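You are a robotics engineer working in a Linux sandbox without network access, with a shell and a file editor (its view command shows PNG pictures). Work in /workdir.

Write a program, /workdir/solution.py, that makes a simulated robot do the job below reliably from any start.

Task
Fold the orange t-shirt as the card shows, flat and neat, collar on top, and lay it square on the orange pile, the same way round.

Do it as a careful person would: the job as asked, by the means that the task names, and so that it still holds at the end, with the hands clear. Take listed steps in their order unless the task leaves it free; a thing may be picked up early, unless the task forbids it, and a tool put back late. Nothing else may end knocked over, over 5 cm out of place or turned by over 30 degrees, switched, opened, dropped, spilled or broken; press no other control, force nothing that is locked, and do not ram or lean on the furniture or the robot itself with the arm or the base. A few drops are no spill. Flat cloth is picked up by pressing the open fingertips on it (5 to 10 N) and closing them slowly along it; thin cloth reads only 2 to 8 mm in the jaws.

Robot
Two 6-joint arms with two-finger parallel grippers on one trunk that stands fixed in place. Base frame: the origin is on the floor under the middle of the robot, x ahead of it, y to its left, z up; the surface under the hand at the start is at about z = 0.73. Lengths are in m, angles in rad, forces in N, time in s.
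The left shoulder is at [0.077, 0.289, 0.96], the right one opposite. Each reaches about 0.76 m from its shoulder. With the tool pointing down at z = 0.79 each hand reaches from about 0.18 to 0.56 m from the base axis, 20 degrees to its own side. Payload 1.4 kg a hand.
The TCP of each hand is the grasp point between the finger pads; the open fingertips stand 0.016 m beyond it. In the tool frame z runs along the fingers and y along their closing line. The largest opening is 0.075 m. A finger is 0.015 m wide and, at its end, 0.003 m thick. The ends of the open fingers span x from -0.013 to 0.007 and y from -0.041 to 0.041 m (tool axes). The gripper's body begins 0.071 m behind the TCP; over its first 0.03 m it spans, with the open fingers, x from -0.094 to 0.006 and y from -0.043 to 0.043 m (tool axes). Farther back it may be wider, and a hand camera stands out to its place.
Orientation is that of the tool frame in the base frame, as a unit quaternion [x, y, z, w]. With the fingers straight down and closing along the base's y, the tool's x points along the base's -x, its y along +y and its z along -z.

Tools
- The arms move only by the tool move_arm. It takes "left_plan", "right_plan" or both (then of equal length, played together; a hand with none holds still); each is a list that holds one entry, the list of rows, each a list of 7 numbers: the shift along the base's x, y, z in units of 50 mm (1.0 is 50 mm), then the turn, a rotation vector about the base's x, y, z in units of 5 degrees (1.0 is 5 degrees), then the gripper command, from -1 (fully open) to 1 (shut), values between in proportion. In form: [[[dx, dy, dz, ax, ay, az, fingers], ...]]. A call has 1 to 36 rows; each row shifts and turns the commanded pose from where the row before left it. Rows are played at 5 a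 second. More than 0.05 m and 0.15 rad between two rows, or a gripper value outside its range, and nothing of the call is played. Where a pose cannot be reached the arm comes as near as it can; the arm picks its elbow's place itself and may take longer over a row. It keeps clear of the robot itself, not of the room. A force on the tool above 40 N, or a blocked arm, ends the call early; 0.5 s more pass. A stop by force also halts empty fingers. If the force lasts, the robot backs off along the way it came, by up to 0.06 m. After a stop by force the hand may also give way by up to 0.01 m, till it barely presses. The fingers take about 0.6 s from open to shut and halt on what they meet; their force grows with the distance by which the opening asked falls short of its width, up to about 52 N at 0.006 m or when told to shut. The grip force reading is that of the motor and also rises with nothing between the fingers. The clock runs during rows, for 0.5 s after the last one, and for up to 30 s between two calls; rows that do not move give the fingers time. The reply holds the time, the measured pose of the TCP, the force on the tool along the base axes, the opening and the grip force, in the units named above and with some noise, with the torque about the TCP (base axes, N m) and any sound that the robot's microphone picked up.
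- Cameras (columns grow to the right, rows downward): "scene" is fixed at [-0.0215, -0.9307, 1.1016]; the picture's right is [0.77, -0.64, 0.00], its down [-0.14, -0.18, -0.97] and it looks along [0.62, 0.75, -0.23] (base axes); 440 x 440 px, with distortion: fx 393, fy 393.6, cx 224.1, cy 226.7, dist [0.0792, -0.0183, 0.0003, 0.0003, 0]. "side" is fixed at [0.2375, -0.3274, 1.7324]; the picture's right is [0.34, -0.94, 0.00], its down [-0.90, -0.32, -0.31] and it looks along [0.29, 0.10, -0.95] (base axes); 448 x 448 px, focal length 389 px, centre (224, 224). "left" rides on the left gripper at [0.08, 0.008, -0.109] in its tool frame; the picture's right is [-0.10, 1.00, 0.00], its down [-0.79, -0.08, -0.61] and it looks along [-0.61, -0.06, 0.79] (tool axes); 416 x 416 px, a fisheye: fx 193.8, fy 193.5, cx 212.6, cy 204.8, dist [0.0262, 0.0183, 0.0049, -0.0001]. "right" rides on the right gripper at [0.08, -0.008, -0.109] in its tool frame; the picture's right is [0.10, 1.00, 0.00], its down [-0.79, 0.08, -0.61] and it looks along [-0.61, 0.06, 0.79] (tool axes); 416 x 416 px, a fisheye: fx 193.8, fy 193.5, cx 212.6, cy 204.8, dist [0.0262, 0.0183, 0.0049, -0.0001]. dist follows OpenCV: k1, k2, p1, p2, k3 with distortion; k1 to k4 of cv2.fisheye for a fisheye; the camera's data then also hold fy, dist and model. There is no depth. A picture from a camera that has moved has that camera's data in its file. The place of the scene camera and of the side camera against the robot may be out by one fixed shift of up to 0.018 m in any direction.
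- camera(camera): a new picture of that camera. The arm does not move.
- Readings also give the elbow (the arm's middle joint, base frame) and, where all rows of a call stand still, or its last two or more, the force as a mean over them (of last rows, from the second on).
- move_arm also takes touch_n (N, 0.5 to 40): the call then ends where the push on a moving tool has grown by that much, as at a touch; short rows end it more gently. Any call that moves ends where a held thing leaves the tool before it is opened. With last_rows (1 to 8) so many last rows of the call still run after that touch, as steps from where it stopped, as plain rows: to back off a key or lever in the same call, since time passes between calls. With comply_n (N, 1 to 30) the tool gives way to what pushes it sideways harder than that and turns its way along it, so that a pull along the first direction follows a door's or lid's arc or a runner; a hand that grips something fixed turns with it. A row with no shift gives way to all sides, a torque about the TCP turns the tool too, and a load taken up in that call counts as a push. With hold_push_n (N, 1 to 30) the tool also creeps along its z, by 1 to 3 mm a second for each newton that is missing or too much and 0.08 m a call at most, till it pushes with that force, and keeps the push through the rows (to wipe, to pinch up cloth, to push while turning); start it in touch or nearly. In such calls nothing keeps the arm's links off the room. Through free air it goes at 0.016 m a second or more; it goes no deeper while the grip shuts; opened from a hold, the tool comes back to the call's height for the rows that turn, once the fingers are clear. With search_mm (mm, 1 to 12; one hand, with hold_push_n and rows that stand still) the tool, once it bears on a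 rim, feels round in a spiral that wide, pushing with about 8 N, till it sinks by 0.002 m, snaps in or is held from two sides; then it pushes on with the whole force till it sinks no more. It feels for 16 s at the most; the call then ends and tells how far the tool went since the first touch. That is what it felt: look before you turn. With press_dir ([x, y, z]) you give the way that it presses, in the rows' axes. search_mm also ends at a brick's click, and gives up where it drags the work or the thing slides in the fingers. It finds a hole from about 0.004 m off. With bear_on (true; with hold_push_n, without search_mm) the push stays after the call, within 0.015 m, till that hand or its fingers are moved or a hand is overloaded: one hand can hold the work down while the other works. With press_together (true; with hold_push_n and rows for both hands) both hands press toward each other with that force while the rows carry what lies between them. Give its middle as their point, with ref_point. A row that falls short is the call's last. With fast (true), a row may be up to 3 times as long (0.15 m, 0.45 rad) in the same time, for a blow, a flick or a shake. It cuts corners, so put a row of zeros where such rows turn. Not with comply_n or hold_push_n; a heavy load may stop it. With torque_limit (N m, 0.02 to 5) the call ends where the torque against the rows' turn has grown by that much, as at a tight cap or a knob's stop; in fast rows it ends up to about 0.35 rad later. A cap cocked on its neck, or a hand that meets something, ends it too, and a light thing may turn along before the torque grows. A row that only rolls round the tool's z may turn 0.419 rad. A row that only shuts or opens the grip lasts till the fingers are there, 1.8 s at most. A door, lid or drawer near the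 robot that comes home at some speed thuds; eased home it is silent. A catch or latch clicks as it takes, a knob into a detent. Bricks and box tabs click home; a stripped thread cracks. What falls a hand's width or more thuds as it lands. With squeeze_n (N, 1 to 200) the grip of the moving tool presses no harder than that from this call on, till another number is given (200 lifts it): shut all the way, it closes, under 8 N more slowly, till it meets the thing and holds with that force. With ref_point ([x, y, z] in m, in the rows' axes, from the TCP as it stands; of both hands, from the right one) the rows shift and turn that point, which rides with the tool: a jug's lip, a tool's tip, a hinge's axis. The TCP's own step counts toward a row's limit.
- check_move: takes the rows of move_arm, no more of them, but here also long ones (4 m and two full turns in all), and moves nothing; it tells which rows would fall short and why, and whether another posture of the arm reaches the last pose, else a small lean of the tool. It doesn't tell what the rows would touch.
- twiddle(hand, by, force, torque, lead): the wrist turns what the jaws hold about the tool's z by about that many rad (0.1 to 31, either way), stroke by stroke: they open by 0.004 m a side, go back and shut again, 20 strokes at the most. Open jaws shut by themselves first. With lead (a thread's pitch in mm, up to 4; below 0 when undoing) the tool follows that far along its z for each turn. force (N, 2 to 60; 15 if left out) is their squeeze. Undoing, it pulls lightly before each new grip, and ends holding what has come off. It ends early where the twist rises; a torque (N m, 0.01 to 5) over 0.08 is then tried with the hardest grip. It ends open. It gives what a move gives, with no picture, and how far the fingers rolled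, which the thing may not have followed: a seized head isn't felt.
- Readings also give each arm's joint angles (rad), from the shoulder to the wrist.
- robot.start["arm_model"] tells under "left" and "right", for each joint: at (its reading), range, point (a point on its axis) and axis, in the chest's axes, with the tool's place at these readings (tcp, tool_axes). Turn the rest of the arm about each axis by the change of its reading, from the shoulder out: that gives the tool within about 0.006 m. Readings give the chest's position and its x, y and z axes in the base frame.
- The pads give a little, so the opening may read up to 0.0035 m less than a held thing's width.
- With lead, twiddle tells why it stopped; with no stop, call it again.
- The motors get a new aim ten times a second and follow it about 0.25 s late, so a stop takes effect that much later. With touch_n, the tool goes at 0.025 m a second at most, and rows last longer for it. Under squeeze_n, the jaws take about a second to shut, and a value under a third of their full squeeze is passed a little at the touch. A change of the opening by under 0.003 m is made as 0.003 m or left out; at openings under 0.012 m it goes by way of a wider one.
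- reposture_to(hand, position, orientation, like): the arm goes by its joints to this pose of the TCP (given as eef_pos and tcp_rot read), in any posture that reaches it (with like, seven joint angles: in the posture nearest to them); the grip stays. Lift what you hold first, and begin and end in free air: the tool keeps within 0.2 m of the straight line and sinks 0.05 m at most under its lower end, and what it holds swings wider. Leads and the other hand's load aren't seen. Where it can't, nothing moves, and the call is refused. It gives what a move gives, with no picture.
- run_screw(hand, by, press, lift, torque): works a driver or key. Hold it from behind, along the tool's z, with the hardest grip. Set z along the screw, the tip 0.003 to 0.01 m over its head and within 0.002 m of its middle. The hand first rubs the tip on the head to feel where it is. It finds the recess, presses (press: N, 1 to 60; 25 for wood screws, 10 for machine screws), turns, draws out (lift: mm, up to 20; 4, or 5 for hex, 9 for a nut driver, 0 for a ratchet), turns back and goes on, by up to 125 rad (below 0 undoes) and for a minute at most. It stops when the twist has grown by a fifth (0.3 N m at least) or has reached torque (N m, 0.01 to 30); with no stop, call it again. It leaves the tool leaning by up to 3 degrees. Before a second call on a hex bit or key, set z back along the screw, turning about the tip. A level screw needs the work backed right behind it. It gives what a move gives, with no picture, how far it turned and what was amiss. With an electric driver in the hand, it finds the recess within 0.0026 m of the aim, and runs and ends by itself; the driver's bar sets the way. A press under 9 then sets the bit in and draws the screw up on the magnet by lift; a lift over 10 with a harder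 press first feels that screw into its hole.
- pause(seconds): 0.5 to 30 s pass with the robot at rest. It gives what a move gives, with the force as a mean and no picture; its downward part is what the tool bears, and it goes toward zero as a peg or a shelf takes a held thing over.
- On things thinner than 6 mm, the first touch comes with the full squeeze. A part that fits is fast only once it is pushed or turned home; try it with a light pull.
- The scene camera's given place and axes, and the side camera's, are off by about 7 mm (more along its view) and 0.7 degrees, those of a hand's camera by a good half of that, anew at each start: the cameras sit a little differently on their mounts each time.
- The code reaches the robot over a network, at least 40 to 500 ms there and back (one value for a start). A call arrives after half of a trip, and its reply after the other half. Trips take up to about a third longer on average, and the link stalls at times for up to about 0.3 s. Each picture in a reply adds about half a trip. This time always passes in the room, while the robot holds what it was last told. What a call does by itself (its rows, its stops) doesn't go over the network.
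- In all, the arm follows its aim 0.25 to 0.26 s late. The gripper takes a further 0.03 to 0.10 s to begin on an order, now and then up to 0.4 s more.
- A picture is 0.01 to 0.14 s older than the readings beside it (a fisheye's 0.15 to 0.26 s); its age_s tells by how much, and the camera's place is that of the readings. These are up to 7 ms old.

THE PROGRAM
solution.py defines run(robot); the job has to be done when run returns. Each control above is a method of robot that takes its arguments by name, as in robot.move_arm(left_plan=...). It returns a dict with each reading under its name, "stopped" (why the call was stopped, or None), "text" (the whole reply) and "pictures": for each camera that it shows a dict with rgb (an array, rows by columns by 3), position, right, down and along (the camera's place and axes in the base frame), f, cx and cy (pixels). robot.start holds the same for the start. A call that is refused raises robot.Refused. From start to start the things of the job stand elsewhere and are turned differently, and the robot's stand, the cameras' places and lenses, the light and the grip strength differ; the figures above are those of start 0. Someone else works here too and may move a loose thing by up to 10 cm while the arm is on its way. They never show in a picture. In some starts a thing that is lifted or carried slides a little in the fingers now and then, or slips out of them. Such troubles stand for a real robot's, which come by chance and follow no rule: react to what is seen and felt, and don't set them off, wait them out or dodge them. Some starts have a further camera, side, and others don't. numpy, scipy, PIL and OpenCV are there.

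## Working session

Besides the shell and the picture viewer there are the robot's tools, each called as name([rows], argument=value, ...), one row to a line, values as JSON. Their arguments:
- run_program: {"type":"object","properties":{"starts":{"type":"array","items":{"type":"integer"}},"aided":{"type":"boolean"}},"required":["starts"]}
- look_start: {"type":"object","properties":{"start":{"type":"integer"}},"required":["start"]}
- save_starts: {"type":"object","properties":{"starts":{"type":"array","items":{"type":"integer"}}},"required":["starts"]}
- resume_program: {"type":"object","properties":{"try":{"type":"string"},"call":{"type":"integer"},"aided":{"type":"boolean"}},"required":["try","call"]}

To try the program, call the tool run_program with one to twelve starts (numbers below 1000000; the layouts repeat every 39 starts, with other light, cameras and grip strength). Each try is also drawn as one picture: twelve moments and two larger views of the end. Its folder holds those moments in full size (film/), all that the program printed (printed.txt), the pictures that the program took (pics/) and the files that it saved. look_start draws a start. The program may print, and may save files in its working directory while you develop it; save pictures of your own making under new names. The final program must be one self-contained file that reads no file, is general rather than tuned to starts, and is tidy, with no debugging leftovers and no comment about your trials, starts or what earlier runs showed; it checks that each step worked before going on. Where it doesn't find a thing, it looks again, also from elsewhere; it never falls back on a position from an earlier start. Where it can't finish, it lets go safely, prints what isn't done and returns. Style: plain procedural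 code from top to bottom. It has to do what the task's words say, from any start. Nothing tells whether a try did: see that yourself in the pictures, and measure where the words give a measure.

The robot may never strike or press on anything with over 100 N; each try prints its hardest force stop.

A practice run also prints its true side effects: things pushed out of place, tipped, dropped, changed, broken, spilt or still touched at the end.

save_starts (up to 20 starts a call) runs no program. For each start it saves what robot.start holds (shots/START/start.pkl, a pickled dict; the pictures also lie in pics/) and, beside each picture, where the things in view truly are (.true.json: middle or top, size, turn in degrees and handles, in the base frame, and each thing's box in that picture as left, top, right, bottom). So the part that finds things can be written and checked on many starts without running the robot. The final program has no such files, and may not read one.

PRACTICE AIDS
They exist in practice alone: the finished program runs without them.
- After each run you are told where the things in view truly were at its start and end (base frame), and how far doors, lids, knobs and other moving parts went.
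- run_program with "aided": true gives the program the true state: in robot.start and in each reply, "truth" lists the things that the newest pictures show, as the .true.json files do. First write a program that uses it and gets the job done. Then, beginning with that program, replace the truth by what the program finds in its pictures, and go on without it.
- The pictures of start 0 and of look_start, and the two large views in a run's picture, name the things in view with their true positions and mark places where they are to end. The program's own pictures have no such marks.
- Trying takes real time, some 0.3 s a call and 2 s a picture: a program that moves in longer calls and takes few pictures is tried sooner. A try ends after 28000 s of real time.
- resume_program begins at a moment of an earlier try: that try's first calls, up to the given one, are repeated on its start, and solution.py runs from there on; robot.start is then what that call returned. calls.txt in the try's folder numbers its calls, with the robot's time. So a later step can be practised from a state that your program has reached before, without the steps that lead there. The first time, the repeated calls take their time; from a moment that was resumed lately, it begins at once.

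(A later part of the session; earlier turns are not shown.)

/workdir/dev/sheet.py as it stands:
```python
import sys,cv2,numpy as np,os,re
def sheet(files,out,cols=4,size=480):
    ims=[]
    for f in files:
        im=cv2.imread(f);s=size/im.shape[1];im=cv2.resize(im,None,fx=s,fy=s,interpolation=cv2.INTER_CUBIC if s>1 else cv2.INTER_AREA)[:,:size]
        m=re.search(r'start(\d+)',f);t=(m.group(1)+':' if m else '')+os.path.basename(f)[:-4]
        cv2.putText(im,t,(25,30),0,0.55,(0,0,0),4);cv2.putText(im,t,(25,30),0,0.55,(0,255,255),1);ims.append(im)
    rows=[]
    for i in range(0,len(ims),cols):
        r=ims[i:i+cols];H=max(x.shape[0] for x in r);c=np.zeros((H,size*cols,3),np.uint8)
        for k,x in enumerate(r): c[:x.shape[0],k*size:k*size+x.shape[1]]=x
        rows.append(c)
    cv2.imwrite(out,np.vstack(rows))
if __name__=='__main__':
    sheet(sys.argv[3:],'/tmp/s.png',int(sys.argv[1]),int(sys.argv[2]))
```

```bash
cd /workdir && cat src/b_hands.py dev/harness.py dev/e7.py; cat dev/sh.sh
```

```text
# ---------------------------------------------------------------- looking and handling

def at_height(xy, z):
    return np.array([xy[0], xy[1], z])


def facing(hand, lean=0.0, yaw=0.0):
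    """Closing along x with the camera outboard, leaning toward the other hand, then turned by yaw (degrees)."""
    return tool(yaw - 90 * SIDE[hand], lean, yaw - 90 * SIDE[hand])


def level(hand, xy, R, z=TABLE + CLOTH):
    """R, tilted about its closing line as far as it takes to reach a place with both fingertips level."""
    return reachable(hand, at_height(xy, z), R, [R[:, 1], -R[:, 1]])


def survey():
    """Look at the flat shirt from many postures and learn the arms' errors from its outline."""
    move({hand: [((0.36, 0.17 * SIDE[hand], 0.99), tool(0, 10), WIDEST)] for hand in HANDS}, rest=3)
    views = take(*HANDS)
    frame, cover = spot(views, OUTLINE, np.radians(np.arange(-180, 180, 6)))
    middle = np.clip(placed(frame, [0.25, 0])[1], -0.1, 0.1)
    for x, y, z, yaw, tilt, toward in ((0.31, 0.12, 0.84, 0, 0, 0), (0.43, 0.16, 0.86, 45, 12, -20),
                                      (0.56, 0.17, 1.05, 0, 50, -10), (0.58, 0.13, 0.86, -15, 35, -15),
                                      (0.46, 0.24, 0.88, -45, 0, 0), (0.31, 0.17, 0.87, -95, 0, 0),
                                      (0.42, 0.19, 0.97, -90, 15, -90)):
        move({hand: [((x, middle + s * y, z), tool(s * yaw, tilt, s * toward))] for hand, s in SIDE.items()}, rest=3)
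        views += take(*HANDS)
    frame, misses = calibrate(views, frame)
    note('survey', frame, cover, np.round(np.array(misses) * 1e3, 1), *[S.error[h] for h in HANDS])
    return frame, views


def raised(hand, z=0.82):
    """A waypoint straight above the fingertips."""
    return at_height(where(hand)[0], max(where(hand)[0][2], z)), None, None, 0


def look(centre):
    """Pictures of both hands from above a place on the table."""
    x = np.clip(centre[0], 0.3, 0.5)
    move({hand: [raised(hand), ((x, centre[1] + 0.19 * s, 0.97), facing(hand, 15), WIDEST)] for hand, s in SIDE.items()},
         speed=0.24, rest=3)
    return take(*HANDS)


def touch_down(grips, opening, push):
    """Set the fingertips down at their (place, orientation) and press."""
    move({hand: [(tip + 0.08 * UP, R, opening, 0), (tip + 0.035 * UP,), (tip + 0.018 * UP,), (tip + 0.013 * UP,)]
          for hand, (tip, R) in grips.items()}, rest=1)
    settle(grips, 0.004, 1)
    move({hand: [(tip + 0.006 * UP,), (tip,), (None, None, None, push)] for hand, (tip, R) in grips.items()}, rest=1)


def holding(hands):
    return all(width(hand) > 0.0012 for hand in hands)


def pinch(grips, opening, push=7):
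    """Press the open fingertips on the cloth, close them slowly along it and lift; tell whether all hands hold it."""
    touch_down(grips, opening, push)
    note('DOWN', [(h, np.round((where(h)[0] - grips[h][0]) * 1e3).tolist()) for h in grips])
    play({hand: [(S.aim[hand][0] - 0.0004 * (k % 2) * UP, S.aim[hand][1], w)
                 for k, w in enumerate([*np.linspace(opening, 0, 6)[1:], 0, 0, 0], 1)] for hand in grips})
    note('PINCH', [(h, np.round((where(h)[0] - grips[h][0]) * 1e3).tolist(), width(h), S.now[h + '_finger_force']) for h in grips])
    start = {hand: where(hand)[0] for hand in grips}
    move({hand: [(tip, None, 0, 2), (tip + 0.002 * UP, None, 0, 0), (tip + 0.006 * UP,), (tip + 0.018 * UP,)]
          for hand, tip in start.items()}, rest=1)
    note('HELD', [(h, width(h), S.now[h + '_finger_force']) for h in grips])
    return holding(grips)


def let_go(hands, onward, opening=0.04, sweep=0.0):
    """Open with the trailing finger at rest, let it sweep the pinched edge onward, and lift the fingers clear."""
    paths = {}
    for hand in hands:
        tip, R = S.goal[hand][:2]
        aside = R[:, 1] * np.sign(R[:, 1] @ onward) * opening / 2
        end = tip + aside + sweep * np.asarray(onward)
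        paths[hand] = [(tip + t * aside, R, t * opening, 0) for t in (0.35, 0.7, 1)] + [(end,), (end + 0.01 * UP,), (end + 0.06 * UP,)]
    move(paths, speed=0.09 if sweep > 0.02 else 0.15)


def frame_at(centre, angle, local_centre):
    return np.r_[np.asarray(centre) - spin2(angle) @ local_centre, angle]


def slide(frame, middle, stops, spots, z):
    """Slide the cloth under shut fingertips at its spots (place, orientation), its middle going through stops."""
    touch_down({hand: (at_height(placed(frame, spot), z), R) for hand, (spot, R) in spots.items()}, 0, 4)
    last, paths = np.r_[placed(frame, middle), frame[2]], {hand: [] for hand in spots}
    for stop in np.array(stops):
        count = int(np.ceil(abs(stop[2] - last[2]) / 0.125 + 0.001))
        for x, y, angle in np.linspace(last, stop, count + 1)[1:]:
            for hand, (spot, R) in spots.items():
                place = placed(frame_at((x, y), angle, middle), spot)
                paths[hand].append((at_height(place, z), turn((angle - frame[2]) * UP) @ R))
        last = stop
    move(paths, speed=0.18, rest=1)
    move({hand: [(at_height(where(hand)[0], z + 0.005), None, None, 0), (at_height(where(hand)[0], z + 0.05),)]
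          for hand in spots})
    return frame_at(last[:2], last[2], middle)


def locate(views, outline, guess, z=TABLE + CLOTH):
    """The frame of an outline that should lie near a guess, how well it covers the cloth, and the cloth's rim."""
    centre = placed(guess, (outline.min(0) + outline.max(0)) / 2)
    frame, cover = spot(views, outline, guess[2] + np.radians(np.arange(-40, 41, 4)), z,
                        lambda xy: np.linalg.norm(xy - centre, axis=-1) < 0.15)
    points = rim_of(views, z)
    return refine(points, outline, frame), cover, points


def crossing(one, other):
    """Where two lines, each given by two points, cross."""
    return one[0] + np.linalg.solve(np.array([one[1] - one[0], other[0] - other[1]]).T, other[0] - one[0])[0] * (one[1] - one[0])


# ---- dev harness
import os,re,time,pickle,builtins
np.set_printoptions(precision=4,suppress=True,linewidth=220)
LOG=open('log.txt','w');T0=time.time()
_m=re.search(r'start(\d+)',os.getcwd());START=int(_m.group(1)) if _m else -1
def note(*a): builtins.print(*a,file=LOG,flush=True)
REC=[]
def trace(steps):
    REC.append((dict(S.aim),{k:v for k,v in S.now.items() if k not in('pictures','truth')}));pickle.dump(REC,open('rec.pkl','wb'))
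    r=S.now;notes=[l[:200] for l in r['text'].split('\n') if 'reach' in l or 'sound' in l.lower() or 'short' in l]
    note('  t=%.1f w=%.0f'%(r['time'],time.time()-T0),*['%s %s err%s F%s w%.4f'%(h[0],where(h)[0],np.round((where(h)[0]-S.goal[h][0])*1e3).astype(int),np.round(r[h+'_force']).astype(int),r[h+'_grip_width']) for h in steps],r['stopped'] or '',*notes)
NPIC=[0]
def save(name,im):
    NPIC[0]+=1;cv2.imwrite('v%02d_%s.jpg'%(NPIC[0],name),im[:,:,::-1],[1,92])
def composite(views,z=TABLE+CLOTH,x=(0.1,0.8),y=(-0.6,0.5),res=0.0015,marks=()):
    xy=grid(x[0],x[1],y[0],y[1],res)[::-1,::-1];P=np.concatenate([xy,np.full(xy.shape[:2]+(1,),z)],-1)
    tot=np.zeros(xy.shape[:2]+(3,));W=np.zeros(xy.shape[:2])
    for v in views:
        d=P-eye(v)[0];w=(1.0001-sample(v,v.hidden.astype(np.float32),P))*(d[...,2]/(d**2).sum(-1))**8
        tot+=w[...,None]*sample(v,v.picture['rgb'],P);W+=w
    im=(tot/W[...,None]).astype(np.uint8).copy();o=im.copy()
    px=lambda p:(int(round((xy[0,0,1]-p[1])/res)),int(round((xy[0,0,0]-p[0])/res)))
    for g in np.arange(-1,1,0.1):
        cv2.line(o,px((g,1)),px((g,-1)),(0,255,255),1);cv2.line(o,px((0,g)),px((1,g)),(0,255,255),1)
    im=cv2.addWeighted(im,0.8,o,0.2,0)
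    for g in np.arange(-1,1,0.1):
        cv2.putText(im,'%.1f'%g,(2,px((g,0))[1]),0,0.4,(0,0,255),1);cv2.putText(im,'%.1f'%g,(px((0,g))[0],12),0,0.4,(0,0,255),1)
    for m in marks:
        m=np.atleast_2d(m)
        if len(m)==1: cv2.circle(im,px(m[0]),3,(0,255,0),1)
        else: cv2.polylines(im,[np.array([px(p) for p in m])],True,(0,0,255),1)
    return im
def snap(name,*cams):
    for c in cams:
        try: r=S.robot.camera(camera=c)
        except Exception as e: continue
        save(name+'_'+c,r['pictures'][c]['rgb'])
    truth(r)
def truth(r):
    for t in r.get('truth',[]):
        if t['name']=='orange t-shirt': note('   truth',{k:v for k,v in t.items() if k not in('name','box')})
def overview(name,c=(0.45,0),**k):
    V=look(c);save(name,composite(V,**k));return V
DRY=False
def seq(*W): return {h:[w[h] for w in W] for h in W[0]}
HALF_WIDTH=0.103
def cut(outline,lo,hi):
    return np.c_[outline[:,0],np.clip(outline[:,1],lo,hi)]
def folded(lo,hi):
    pts=[(0,min(hi,0.182))]+[p for p in OUTLINE if lo<p[1]<hi and p[0]>0.01]+[(0,max(lo,-0.182))]
    if hi<0.18: pts.insert(1,(0.474,hi))
    if lo>-0.18: pts.insert(-1,(0.474,lo))
    return np.array(pts)
def rect(u0,u1,w): return np.array([(u0,w),(u1,w),(u1,-w),(u0,-w)])
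PILE=rect(-0.1145,0.1145,0.102)
def line(pts,a,b,gate=0.03):
    e=None if DRY else edge(pts,a,b,gate)
    if e is None and not DRY: note('NOEDGE',a,b)
    return np.array([a,b],float) if e is None else e
def see(name,outline,guess,z=TABLE+CLOTH):
    mid=(outline.min(0)+outline.max(0))/2
    V=look(placed(guess,mid))
    if DRY: return guess,None
    f,cover,pts=locate(V,outline,guess,z);note('SEE',name,'guess',guess,'found',f,'cover %.2f'%cover)
    c=placed(f,mid);r=0.33 if len(outline)>4 else 0.2
    save(name,composite(V,z,x=(c[0]-r,c[0]+r),y=(c[1]-r,c[1]+r),res=r/250,marks=[placed(f,outline)]));snap(name,'scene')
    pts=local_to(f,pts);return f,pts[np.abs(outline_distance(outline,pts))<0.06]
def pile_views(pile):
    V=[]
    for d,yaw in(((0.06,0),0),((0.0,-0.06),-90)):
        p=at_height(pile[:2]+d,0.985)
        move({'right':[raised('right',0.9),(p,tool(yaw,0),WIDEST)]},rest=3);V+=take('right')
    return V
def edge_views(pile):
    V=[]
    for d,yaw in(((-0.105,0),0),((0,0.1),-70),((0.115,0),0),((0,-0.1),40)):
        R=tool(yaw,0);cam=at_height(placed(pile,d),1.03)
        for _ in range(2):
            tip=cam-R@(S.mount['right'][0]-TIP);R=reachable('right',tip,tool(yaw,0))
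        move({'right':[raised('right',0.88),(tip,R,WIDEST)]},rest=3);V+=take('right')
    return V
def grab(name,grips,opening,inward,push=7):
    for k in range(3):
        G={h:(p+0.005*k*np.asarray(inward),R) for h,(p,R) in grips.items()}
        if pinch(G,opening+0.004*k,push): return k
        note('MISSED',name,k)
        move({h:[(G[h][0]+0.006*UP,),(None,None,opening),(G[h][0]+0.04*UP,)] for h in G},speed=0.1)
    raise Failed(name)
def run(robot):
    begin(robot)
    order=[9,12,14,8,15,19,0,10,3,11,1,16];i=order.index(START)
    sB,wS,hB,wC=[(0.013,0.03,0.004,0.03),(0.005,0.03,0.002,0.028),(0.0,0.036,-0.002,0.034)][i%3]
    peak,swH=[(0.205,0.0),(0.22,0.0),(0.205,0.03),(0.22,0.03)][i%4]
    side=[0.045,0.033,0.045,0.033,0.02,0.045,0.033,0.02,0.045,0.055,0.02,0.033][i]
    us=[0.095,0.108][(i//2)%2];swF=[0.0,0.012][(i//3)%2]
    note('VAR',sB,wS,hB,wC,'peak',peak,swH,'side',side,'us',us,'swF',swF)
    frame,views=survey();c0=frame[1];h0=frame[0]
    if DRY: pile=DRYPILE
    else:
        pile,cover=spot(views,PILE,np.radians(np.arange(-44,45,4)),0.76,lambda xy:outline_distance(OUTLINE,local_to(frame,xy.reshape(-1,2))).reshape(xy.shape[:2])>0.08);note('pile0',pile,cover)
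    q=-np.pi/2;yc=min(c0+0.095,0.18)
    g=slide(frame,(0.25,0),[(0.47,c0+0.085,q*0.3),(0.475,c0+0.09,q*0.7),(0.475,yc,q-0.07)],{'left':((0.11,0.14),tool(0)),'right':((0.39,-0.15),tool(90))},0.733)
    f,pts=see('turned',OUTLINE,g)
    vA=-0.112
    uh=crossing(line(pts,(0,-0.16),(0,0.0),0.02),np.array([(0,vA),(1,vA)]))[0];us_=crossing(line(pts,(0.486,-0.078),(0.451,-0.169),0.02),np.array([(0,vA),(1,vA)]))[0]
    grab('A',{h:(at_height(placed(f,[u,vA]),0.733),facing(h)) for h,u in(('left',uh+0.012),('right',us_-0.014))},0.04,(0,0,0))
    yy=np.linalg.norm((where('left')[0]-where('right')[0])[:2])/2+0.003;xp=placed(f,[0.25,vA])[0]
    def wp(x,z,tilt,*r): return {h:((x,yc+0.013+s*yy,z),tool(-s*90,tilt),*r) for h,s in SIDE.items()}
    move(seq(wp(xp,0.79,0,0,0),wp(xp+0.02,0.95,10),wp(0.33,1.09,28),wp(0.29,1.14,33),wp(0.27,1.15,35),wp(0.262,1.15,35)),speed=0.18,rest=8)
    move(seq(wp(0.27,1.125,32),wp(0.34,1.075,25),wp(0.50,0.93,15),wp(0.61,0.81,27),wp(0.65,0.757,33),wp(0.655,0.75,34)),speed=0.2)
    move({h:[(S.goal[h][0]+z*UP,None,0.03,0) for z in(0.0005,0.001,0.0015,0.002,0.07)] for h in HANDS},speed=0.18)
    f,pts=see('flipped',folded(-1,0.105),frame_at((0.67-0.105,yc),q,(0.25,0)))
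    A=line(pts,(0.04,0.105),(0.42,0.105));B=line(pts,(0.02,-0.182),(0.26,-0.182),0.04);Hm=line(pts,(0,-0.16),(0,0.08));Nk=line(pts,(0.485,-0.03),(0.485,0.03),0.025)
    if DRY: tip=np.array([0.383,-0.285])
    else:
        near=pts[np.linalg.norm(pts-[0.37,-0.27],axis=1)<0.07];sc=near@[0.236,-0.972];tip=near[sc>sc.max()-0.003].mean(0)
    corner=crossing(B,Hm);note('foldA',A.ravel(),'sideB',B.ravel(),'hem',Hm.ravel(),'tip',tip,'neck',Nk.ravel())
    W={'left':wC,'right':wS};wB=max(wC,wS)
    P={'left':corner+[0.013,hB+wB/2],'right':tip+[-0.005,sB+wB/2]}
    out=at_height(spin2(f[2])@[0,1],0)
    k=grab('B',{h:(at_height(placed(f,P[h]),0.733),facing(h,0,np.degrees(f[2]-q))) for h in HANDS},wB,out)
    P={h:local_to(f,where(h)[0][:2]) for h in HANDS};wB+=0.004*k
    flat={'left':P['left'],'right':P['right']+np.array([Nk[:,0].mean()-0.101,-0.279])-tip}
    Lb={h:crossing(A,np.array([(P[h][0],0),(P[h][0],1)]))[1]-2*HALF_WIDTH for h in HANDS}
    R0={h:S.goal[h][1] for h in HANDS};tilt={'left':25,'right':35};top={'left':0.747,'right':0.753}
    def pt(h,a,b,z0,t):
        r=Lb[h]-flat[h][1]-wB/2
        return at_height(placed(f,[flat[h][0],Lb[h]+a*r+b[0]]),z0+b[1]*r),turn(np.radians(-t*tilt[h])*np.cross(UP,out))@R0[h]
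    move({h:[(at_height(placed(f,flat[h]),0.752),None,0,0),pt(h,-0.6,(-0.004,0.42),0.742,0),pt(h,0,(0.004,0.92),0.74,0.2),pt(h,0.55,(-0.002,0.5),0.75,0.6),pt(h,1,(-0.014,0),top[h]+0.006,1),pt(h,1,(-0.012,0),top[h],1)] for h in HANDS},speed=0.14,rest=1)
    snap('Bdown','scene')
    let_go(HANDS,out,0.05,0.05);O=folded(-HALF_WIDTH,HALF_WIDTH)
    f,pts=see('sides',O,f,0.737)
    note('edges',line(pts,(0.04,0.103),(0.44,0.103)).ravel(),line(pts,(0.04,-0.103),(0.44,-0.103)).ravel())
    cF=np.clip(c0-0.01,-0.02,0.06)
    g=slide(f,(0.25,0),[(0.49,(yc+cF)/2+0.01,q/2),(0.485,cF,0.05)],{'left':((0.09,-0.055),tool(-70)),'right':((0.42,-0.065),tool(0))},0.737)
    f,pts=see('strip',O,g,0.737)
    El,Er,Hm,Nk=line(pts,(0.02,0.103),(0.44,0.103)),line(pts,(0.02,-0.103),(0.44,-0.103)),line(pts,(0,-0.08),(0,0.08)),line(pts,(0.485,-0.03),(0.485,0.03),0.02)
    note('strip',El.ravel(),Er.ravel(),Hm.ravel(),Nk.ravel())
    yaw=np.degrees(f[2]);C={'left':crossing(El,Hm),'right':crossing(Er,Hm)};neck=Nk[:,0].mean();wH=0.036
    out=at_height(spin2(f[2])@[1,0],0)
    k=grab('H',{h:(at_height(placed(f,C[h]+[0.004+wH/2,-s*0.018]),0.736),facing(h,33,yaw)) for h,s in SIDE.items()},wH,out,6)
    G={h:local_to(f,where(h)[0][:2]) for h in HANDS}
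    half=np.linalg.norm(G['left']-G['right'])/2+0.002;v0=(G['left'][1]+G['right'][1])/2;v1=(El[1,1]+Er[1,1])/2
    fold=neck-0.222;off=(C['left'][1]+C['right'][1])/2-v0
    def wp(a,b,k,z,tilt,*r):
        o={}
        for h,s in SIDE.items():
            free=fold-0.007-G[h][0]-wH/2
            o[h]=(at_height(placed(f,[fold+a*free+b,v0+(a+1)/2*(v1-off-v0)+s*half]),z+k*(free+peak-0.212)),turn(np.radians(-tilt)*np.array([0,1,0]))@facing(h,33,yaw),*r)
        return o
    move(seq(wp(-0.93,-0.015,0.12,0.745,0,0,0),wp(-0.5,-0.005,0.55,0.74,0),wp(-0.05,0,1,0.733,3),wp(0.1,0,1,0.733,6),wp(0.55,0,0.55,0.745,22),wp(1,-0.014,0,0.772,45)),speed=0.17,rest=1)
    let_go(HANDS,out,0.03,swH)
    O=rect(0,0.238,0.105)
    def packet(name,g):
        f,pts=see(name,O,g,0.741)
        E=[line(pts,O[i]*.85+O[(i+1)%4]*.15,O[i]*.15+O[(i+1)%4]*.85) for i in range(4)];note(name,np.round(E,3).tolist());return f,E
    note('neck before',placed(f,[neck,v1]),'fold',placed(f,[fold,v1]))
    f,E=packet('packet',np.r_[placed(f,[fold,v1]),f[2]])
    yP=max(pile[1]+0.30,-0.06);mid=(0.115,0);a0=f[2];c=placed(f,mid)
    def spots(f,first):
        out={}
        for h,s in SIDE.items():
            d=spin2(np.radians(first))@[0,s*0.092];out[h]=(local_to(f,placed(f,mid)+d),facing(h,25,first-15))
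        return out
    f=slide(f,mid,[(0.44,(c[1]+yP)/2,a0-0.15),(0.385,yP,a0-np.radians(85))],spots(f,42),0.74)
    f=slide(f,mid,[(0.365,yP,np.radians(-170))],spots(f,42),0.74)
    f,E=packet('round',f)
    w,inset=0.05,-0.015;al=np.degrees(f[2])%360-180
    C={'left':crossing(E[2],E[3]),'right':crossing(E[0],E[3])}
    move({'left':[((0.36,0.25,0.95),facing('left',25,al))]})
    V=pile_views(pile)
    if not DRY:
        pile=refine(rim_of(V,0.76),PILE,pile);note('PILE',pile,np.degrees(pile[2])-90)
    def hold(h,a,l=40): return facing('left',l,a) if h=='left' else tool(a-90,16,a+90)
    move({'right':[(at_height(placed(f,C['right']),0.93),hold('right',al))]})
    along=unit(C['right']-C['left'])
    grab('F',{h:(at_height(placed(f,C[h]+[inset+w/2,0]+s*side*along),0.738),hold(h,al)) for h,s in SIDE.items()},w,at_height(spin2(f[2])@[1,0],0),8)
    half=np.linalg.norm((where('left')[0]-where('right')[0])[:2])/2+0.002
    F=np.r_[(where('left')[0]+where('right')[0])[:2]/2,np.radians(al)]
    off=local_to(f,F[:2])[1]-(C['left'][1]+C['right'][1])/2
    def wp(fr,u,z,l=40,v=0): return {h:(at_height(placed(fr,[u,v+s*half]),z),hold(h,np.degrees(fr[2]),l),0,0) for h,s in SIDE.items()}
    ue=-0.089;zt=1.002
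    T=pile.copy()
    while room('left',wp(T,us,zt,60,-off)['left'][0],reachable('left',*wp(T,us,zt,60,-off)['left'][:2]))<0.006: T[1]+=0.003
    note('SHIFT',T[1]-pile[1],'half',half,'off',off)
    M=(F+np.r_[placed(T,[us,0]),T[2]])/2
    move(seq(wp(F,-0.01,0.80),wp(F,-0.04,0.90),wp(F,-0.06,0.99,45),wp(F,-0.06,zt+0.035,50),
             wp(M,-0.01,zt+0.035,55),wp(T,us,zt+0.035,60,-off+0.03),wp(T,us+0.004,zt+0.032,60,-off+0.008),wp(T,us+0.004,zt+0.03,60,-off)),speed=0.13,rest=4);snap('carry','scene','right','left')
    settle(HANDS,0.004,1)
    def lay(t,k,l): return wp(T,us+t*(ue-us),0.798+k*(zt-0.798),l,-off)
    move(seq(lay(0.0,1,60),lay(0.27,0.82,60),lay(0.62,0.5,55),lay(0.88,0.2,50),lay(1,0,45)),speed=0.12,rest=1);snap('laid','scene')
    let_go(HANDS,at_height(spin2(T[2])@[-1,0],0),0.04,swF)
    move({'left':[(where('left')[0]+[0.05,0.1,0.06],facing('left',45)),((0.36,0.2,0.97),facing('left',25))]})
    V=edge_views(pile)
    if not DRY: save('end',composite(V,0.778,x=(pile[0]-.18,pile[0]+.18),y=(pile[1]-.18,pile[1]+.18),res=0.0008,marks=[placed(pile,rect(-0.122,0.122,0.1075))]));snap('end','scene')
#!/bin/bash
# sh.sh run name out [cols size]
cd /workdir; python3 dev/sheet.py ${4:-4} ${5:-450} $(for d in $(ls -d runs/$1_start* | sort -V); do ls $d/v*_$2.jpg 2>/dev/null; done); cp /tmp/s.png /tmp/$3.png
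```

```bash
cd /workdir; ls runs | tail -14; ls runs/012_start12; dev/sh.sh 012 flipped a 4 450; dev/sh.sh 012 sides b 4 450
```

```text
011_start8
011_start9
012_start0
012_start1
012_start10
012_start11
012_start12
012_start14
012_start15
012_start16
012_start19
012_start3
012_start8
012_start9
calls.txt
film
film.png
log.txt
pics
printed.txt
rec.pkl
solution.py
v01_turned.jpg
v02_turned_scene.jpg
v03_flipped.jpg
v04_flipped_scene.jpg
v05_Bdown_scene.jpg
v06_sides.jpg
v07_sides_scene.jpg
v08_strip.jpg
v09_strip_scene.jpg
v10_packet.jpg
v11_packet_scene.jpg
v12_round.jpg
v13_round_scene.jpg
v14_carry_scene.jpg
v15_carry_right.jpg
v16_carry_left.jpg
v17_laid_scene.jpg
v18_end.jpg
v19_end_scene.jpg
```

View /tmp/a.png

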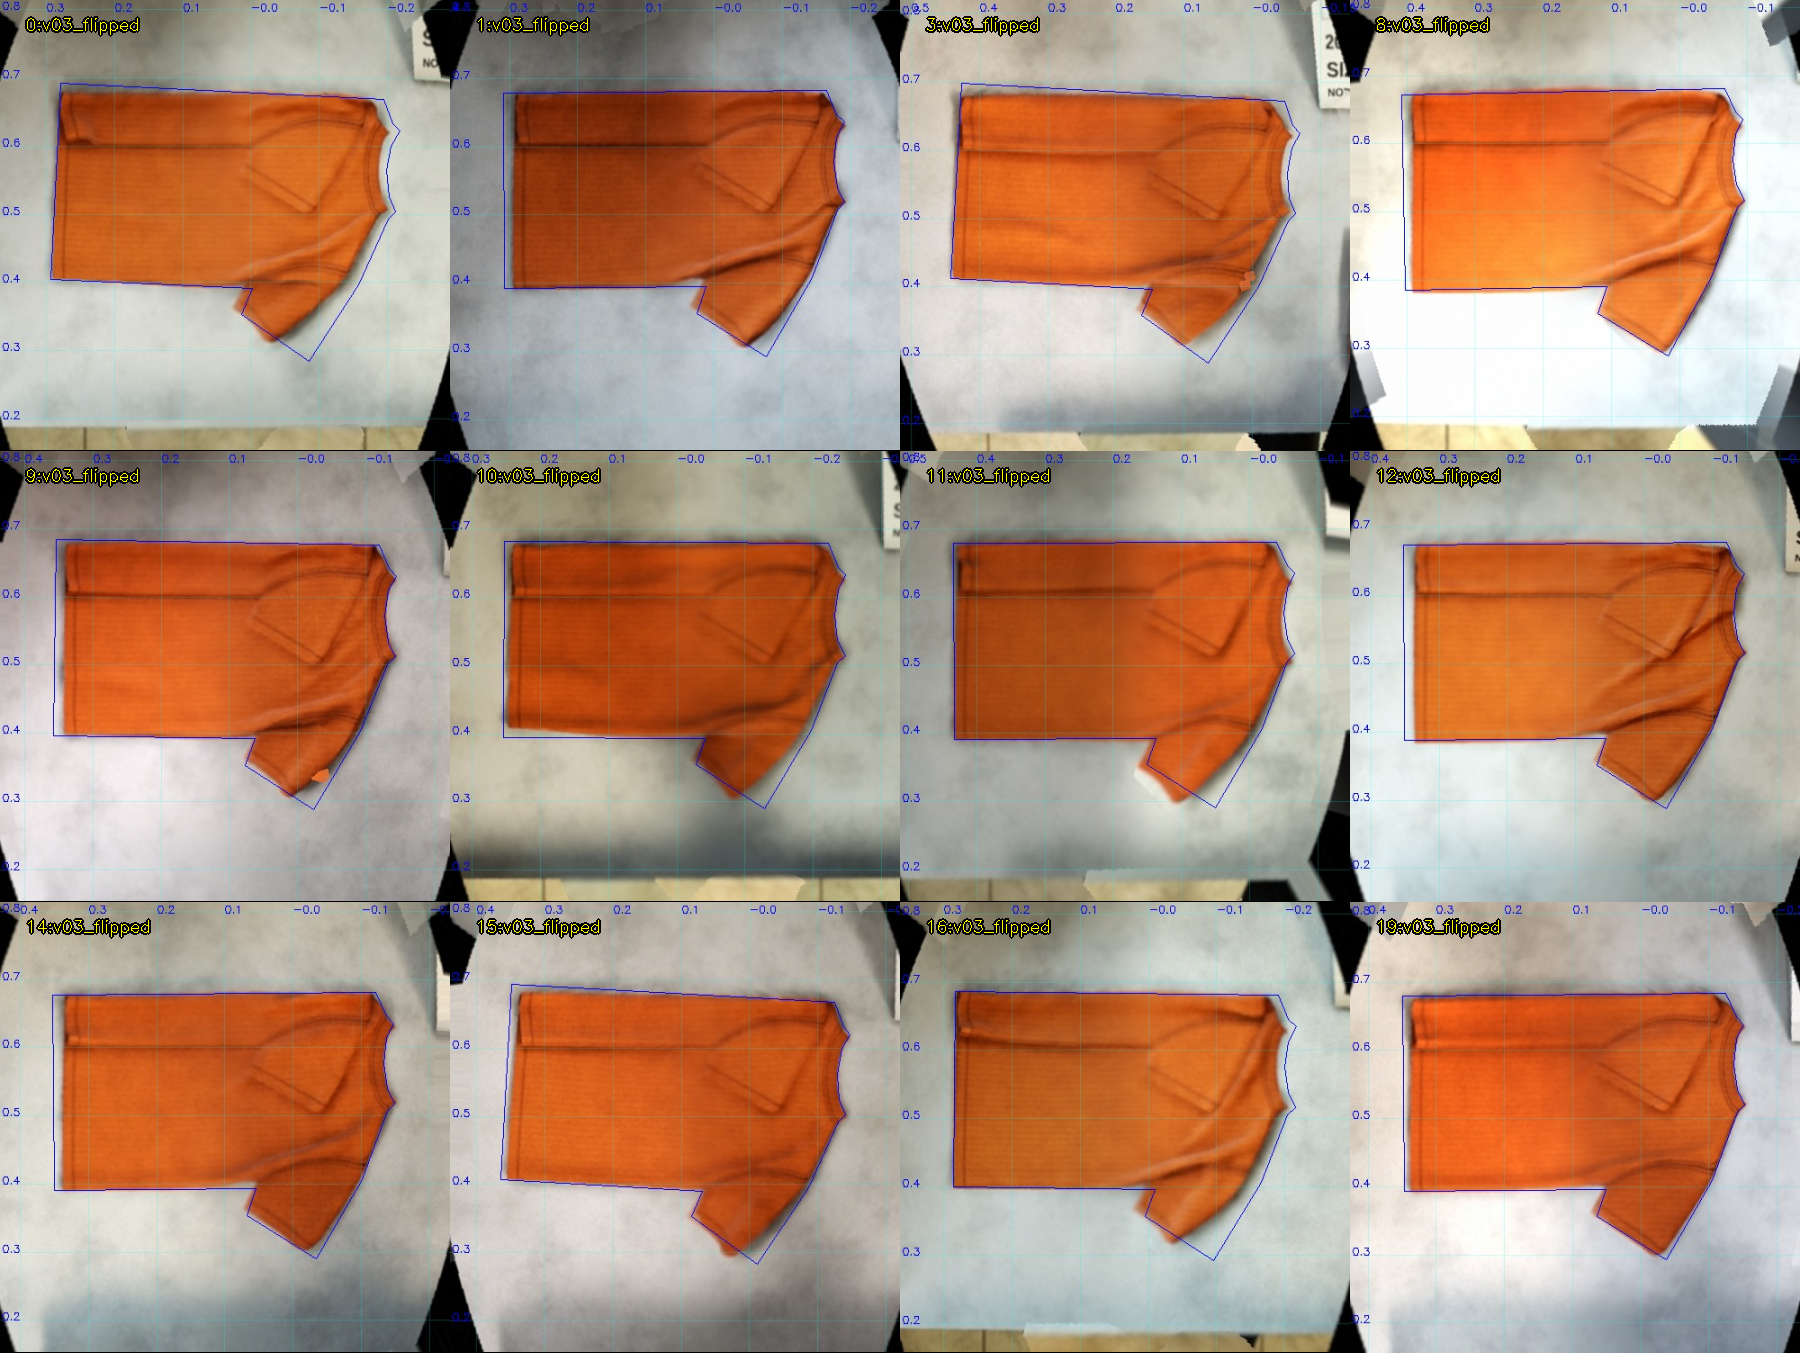

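View /tmp/b.png

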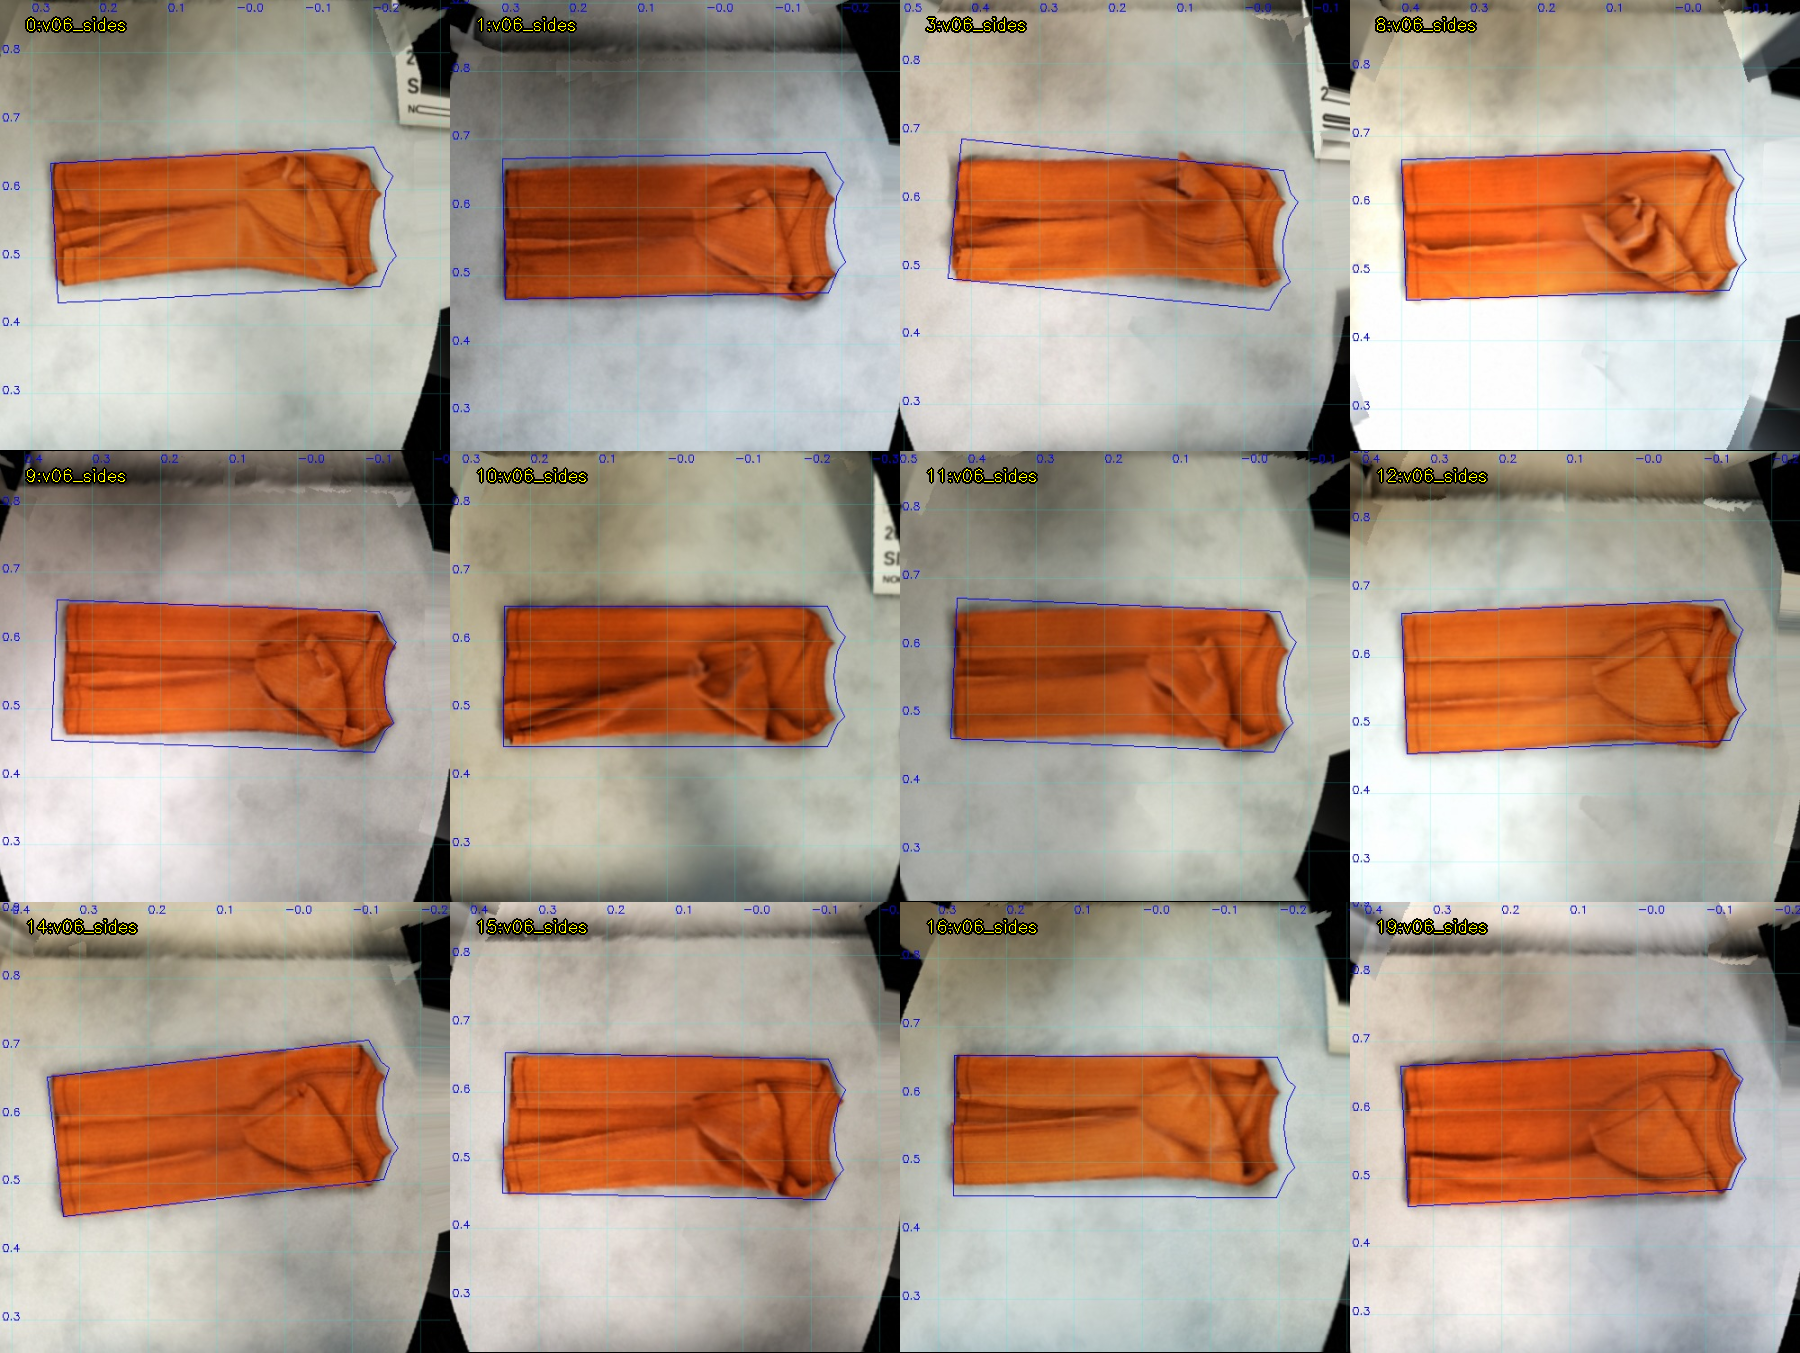

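```bash
cd /workdir && dev/sh.sh 011 flipped a 4 400; grep -n "wp(xp" -A3 dev/e6.py | cut -c1-260; for d in $(ls -d runs/012_start* | sort -V); do echo $d; grep -h "^foldA" $d/log.txt | cut -c1-250; done
```

```text
49:    move(seq(wp(xp,0.79,0,0,0),wp(xp+0.02,0.95,10),wp(0.33,1.09,28),wp(0.29,1.14,33),wp(0.27,1.15,35),wp(0.262,1.15,35)),speed=0.18,rest=10);snap('hang','scene')
50-    move(seq(wp(0.27,1.125,32),wp(0.34,1.075,25),wp(0.50,0.93,15),wp(0.62,0.81,27),wp(0.66,0.757,33),wp(0.665,0.75,34)),speed=0.2)
51-    let_go(HANDS,0.03)
52-    f,pts=see('flipped',folded(-1,0.105),frame_at((0.68-0.105,yc),q,(0.25,0)))
runs/012_start0
foldA [0.04   0.0935 0.42   0.1084] sideB [ 0.02   -0.1805  0.26   -0.1813] hem [ 0.0009 -0.16    0.      0.08  ] tip [ 0.3294 -0.2564] neck [ 0.474  -0.03    0.4712  0.03  ]
runs/012_start1
foldA [0.04   0.1039 0.42   0.1045] sideB [ 0.02   -0.1831  0.26   -0.1787] hem [ 0.0123 -0.16    0.0174  0.08  ] tip [ 0.3549 -0.2661] neck [ 0.4859 -0.03    0.4867  0.03  ]
runs/012_start3
foldA [0.04   0.0924 0.42   0.1052] sideB [ 0.02   -0.1811  0.26   -0.1801] hem [ 0.0014 -0.16   -0.0005  0.08  ] tip [ 0.3481 -0.2567] neck [ 0.4765 -0.03    0.4747  0.03  ]
runs/012_start8
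foldA [0.04   0.1094 0.42   0.1042] sideB [ 0.02  -0.186  0.26  -0.185] hem [ 0.0108 -0.16    0.0163  0.08  ] tip [ 0.3783 -0.2763] neck [ 0.4818 -0.03    0.4844  0.03  ]
runs/012_start9
foldA [0.04   0.1029 0.42   0.1043] sideB [ 0.02   -0.1798  0.26   -0.1818] hem [ 0.0156 -0.16    0.0141  0.08  ] tip [ 0.3531 -0.2637] neck [ 0.4872 -0.03    0.4851  0.03  ]
runs/012_start10
foldA [0.04   0.1014 0.42   0.1054] sideB [ 0.02   -0.1702  0.26   -0.183 ] hem [ 0.0057 -0.16    0.0102  0.08  ] tip [ 0.3414 -0.2668] neck [ 0.4846 -0.03    0.4853  0.03  ]
runs/012_start11
foldA [0.04   0.1067 0.42   0.1057] sideB [ 0.02   -0.1823  0.26   -0.1844] hem [-0.0004 -0.16    0.0068  0.08  ] tip [ 0.3317 -0.2731] neck [ 0.4791 -0.03    0.4832  0.03  ]
runs/012_start12
foldA [0.04   0.1066 0.42   0.1041] sideB [ 0.02   -0.1857  0.26   -0.1802] hem [ 0.0152 -0.16    0.0175  0.08  ] tip [ 0.3663 -0.2726] neck [ 0.4828 -0.03    0.4873  0.03  ]
runs/012_start14
foldA [0.04   0.1026 0.42   0.1041] sideB [ 0.02   -0.1822  0.26   -0.178 ] hem [ 0.0118 -0.16    0.0167  0.08  ] tip [ 0.371  -0.2691] neck [ 0.486  -0.03    0.4848  0.03  ]
runs/012_start15
foldA [0.04   0.095  0.42   0.1073] sideB [ 0.02   -0.1805  0.26   -0.1807] hem [ 0.0077 -0.16    0.0122  0.08  ] tip [ 0.3447 -0.2731] neck [ 0.4853 -0.03    0.4846  0.03  ]
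runs/012_start16
foldA [0.04   0.104  0.42   0.1053] sideB [ 0.02   -0.1834  0.26   -0.179 ] hem [-0.0002 -0.16    0.0013  0.08  ] tip [ 0.3471 -0.2521] neck [ 0.4726 -0.03    0.4717  0.03  ]
runs/012_start19
foldA [0.04  0.103 0.42  0.105] sideB [ 0.02   -0.183   0.26   -0.1772] hem [ 0.0079 -0.16    0.012   0.08  ] tip [ 0.3718 -0.2763] neck [ 0.4848 -0.03    0.4849  0.03  ]
```

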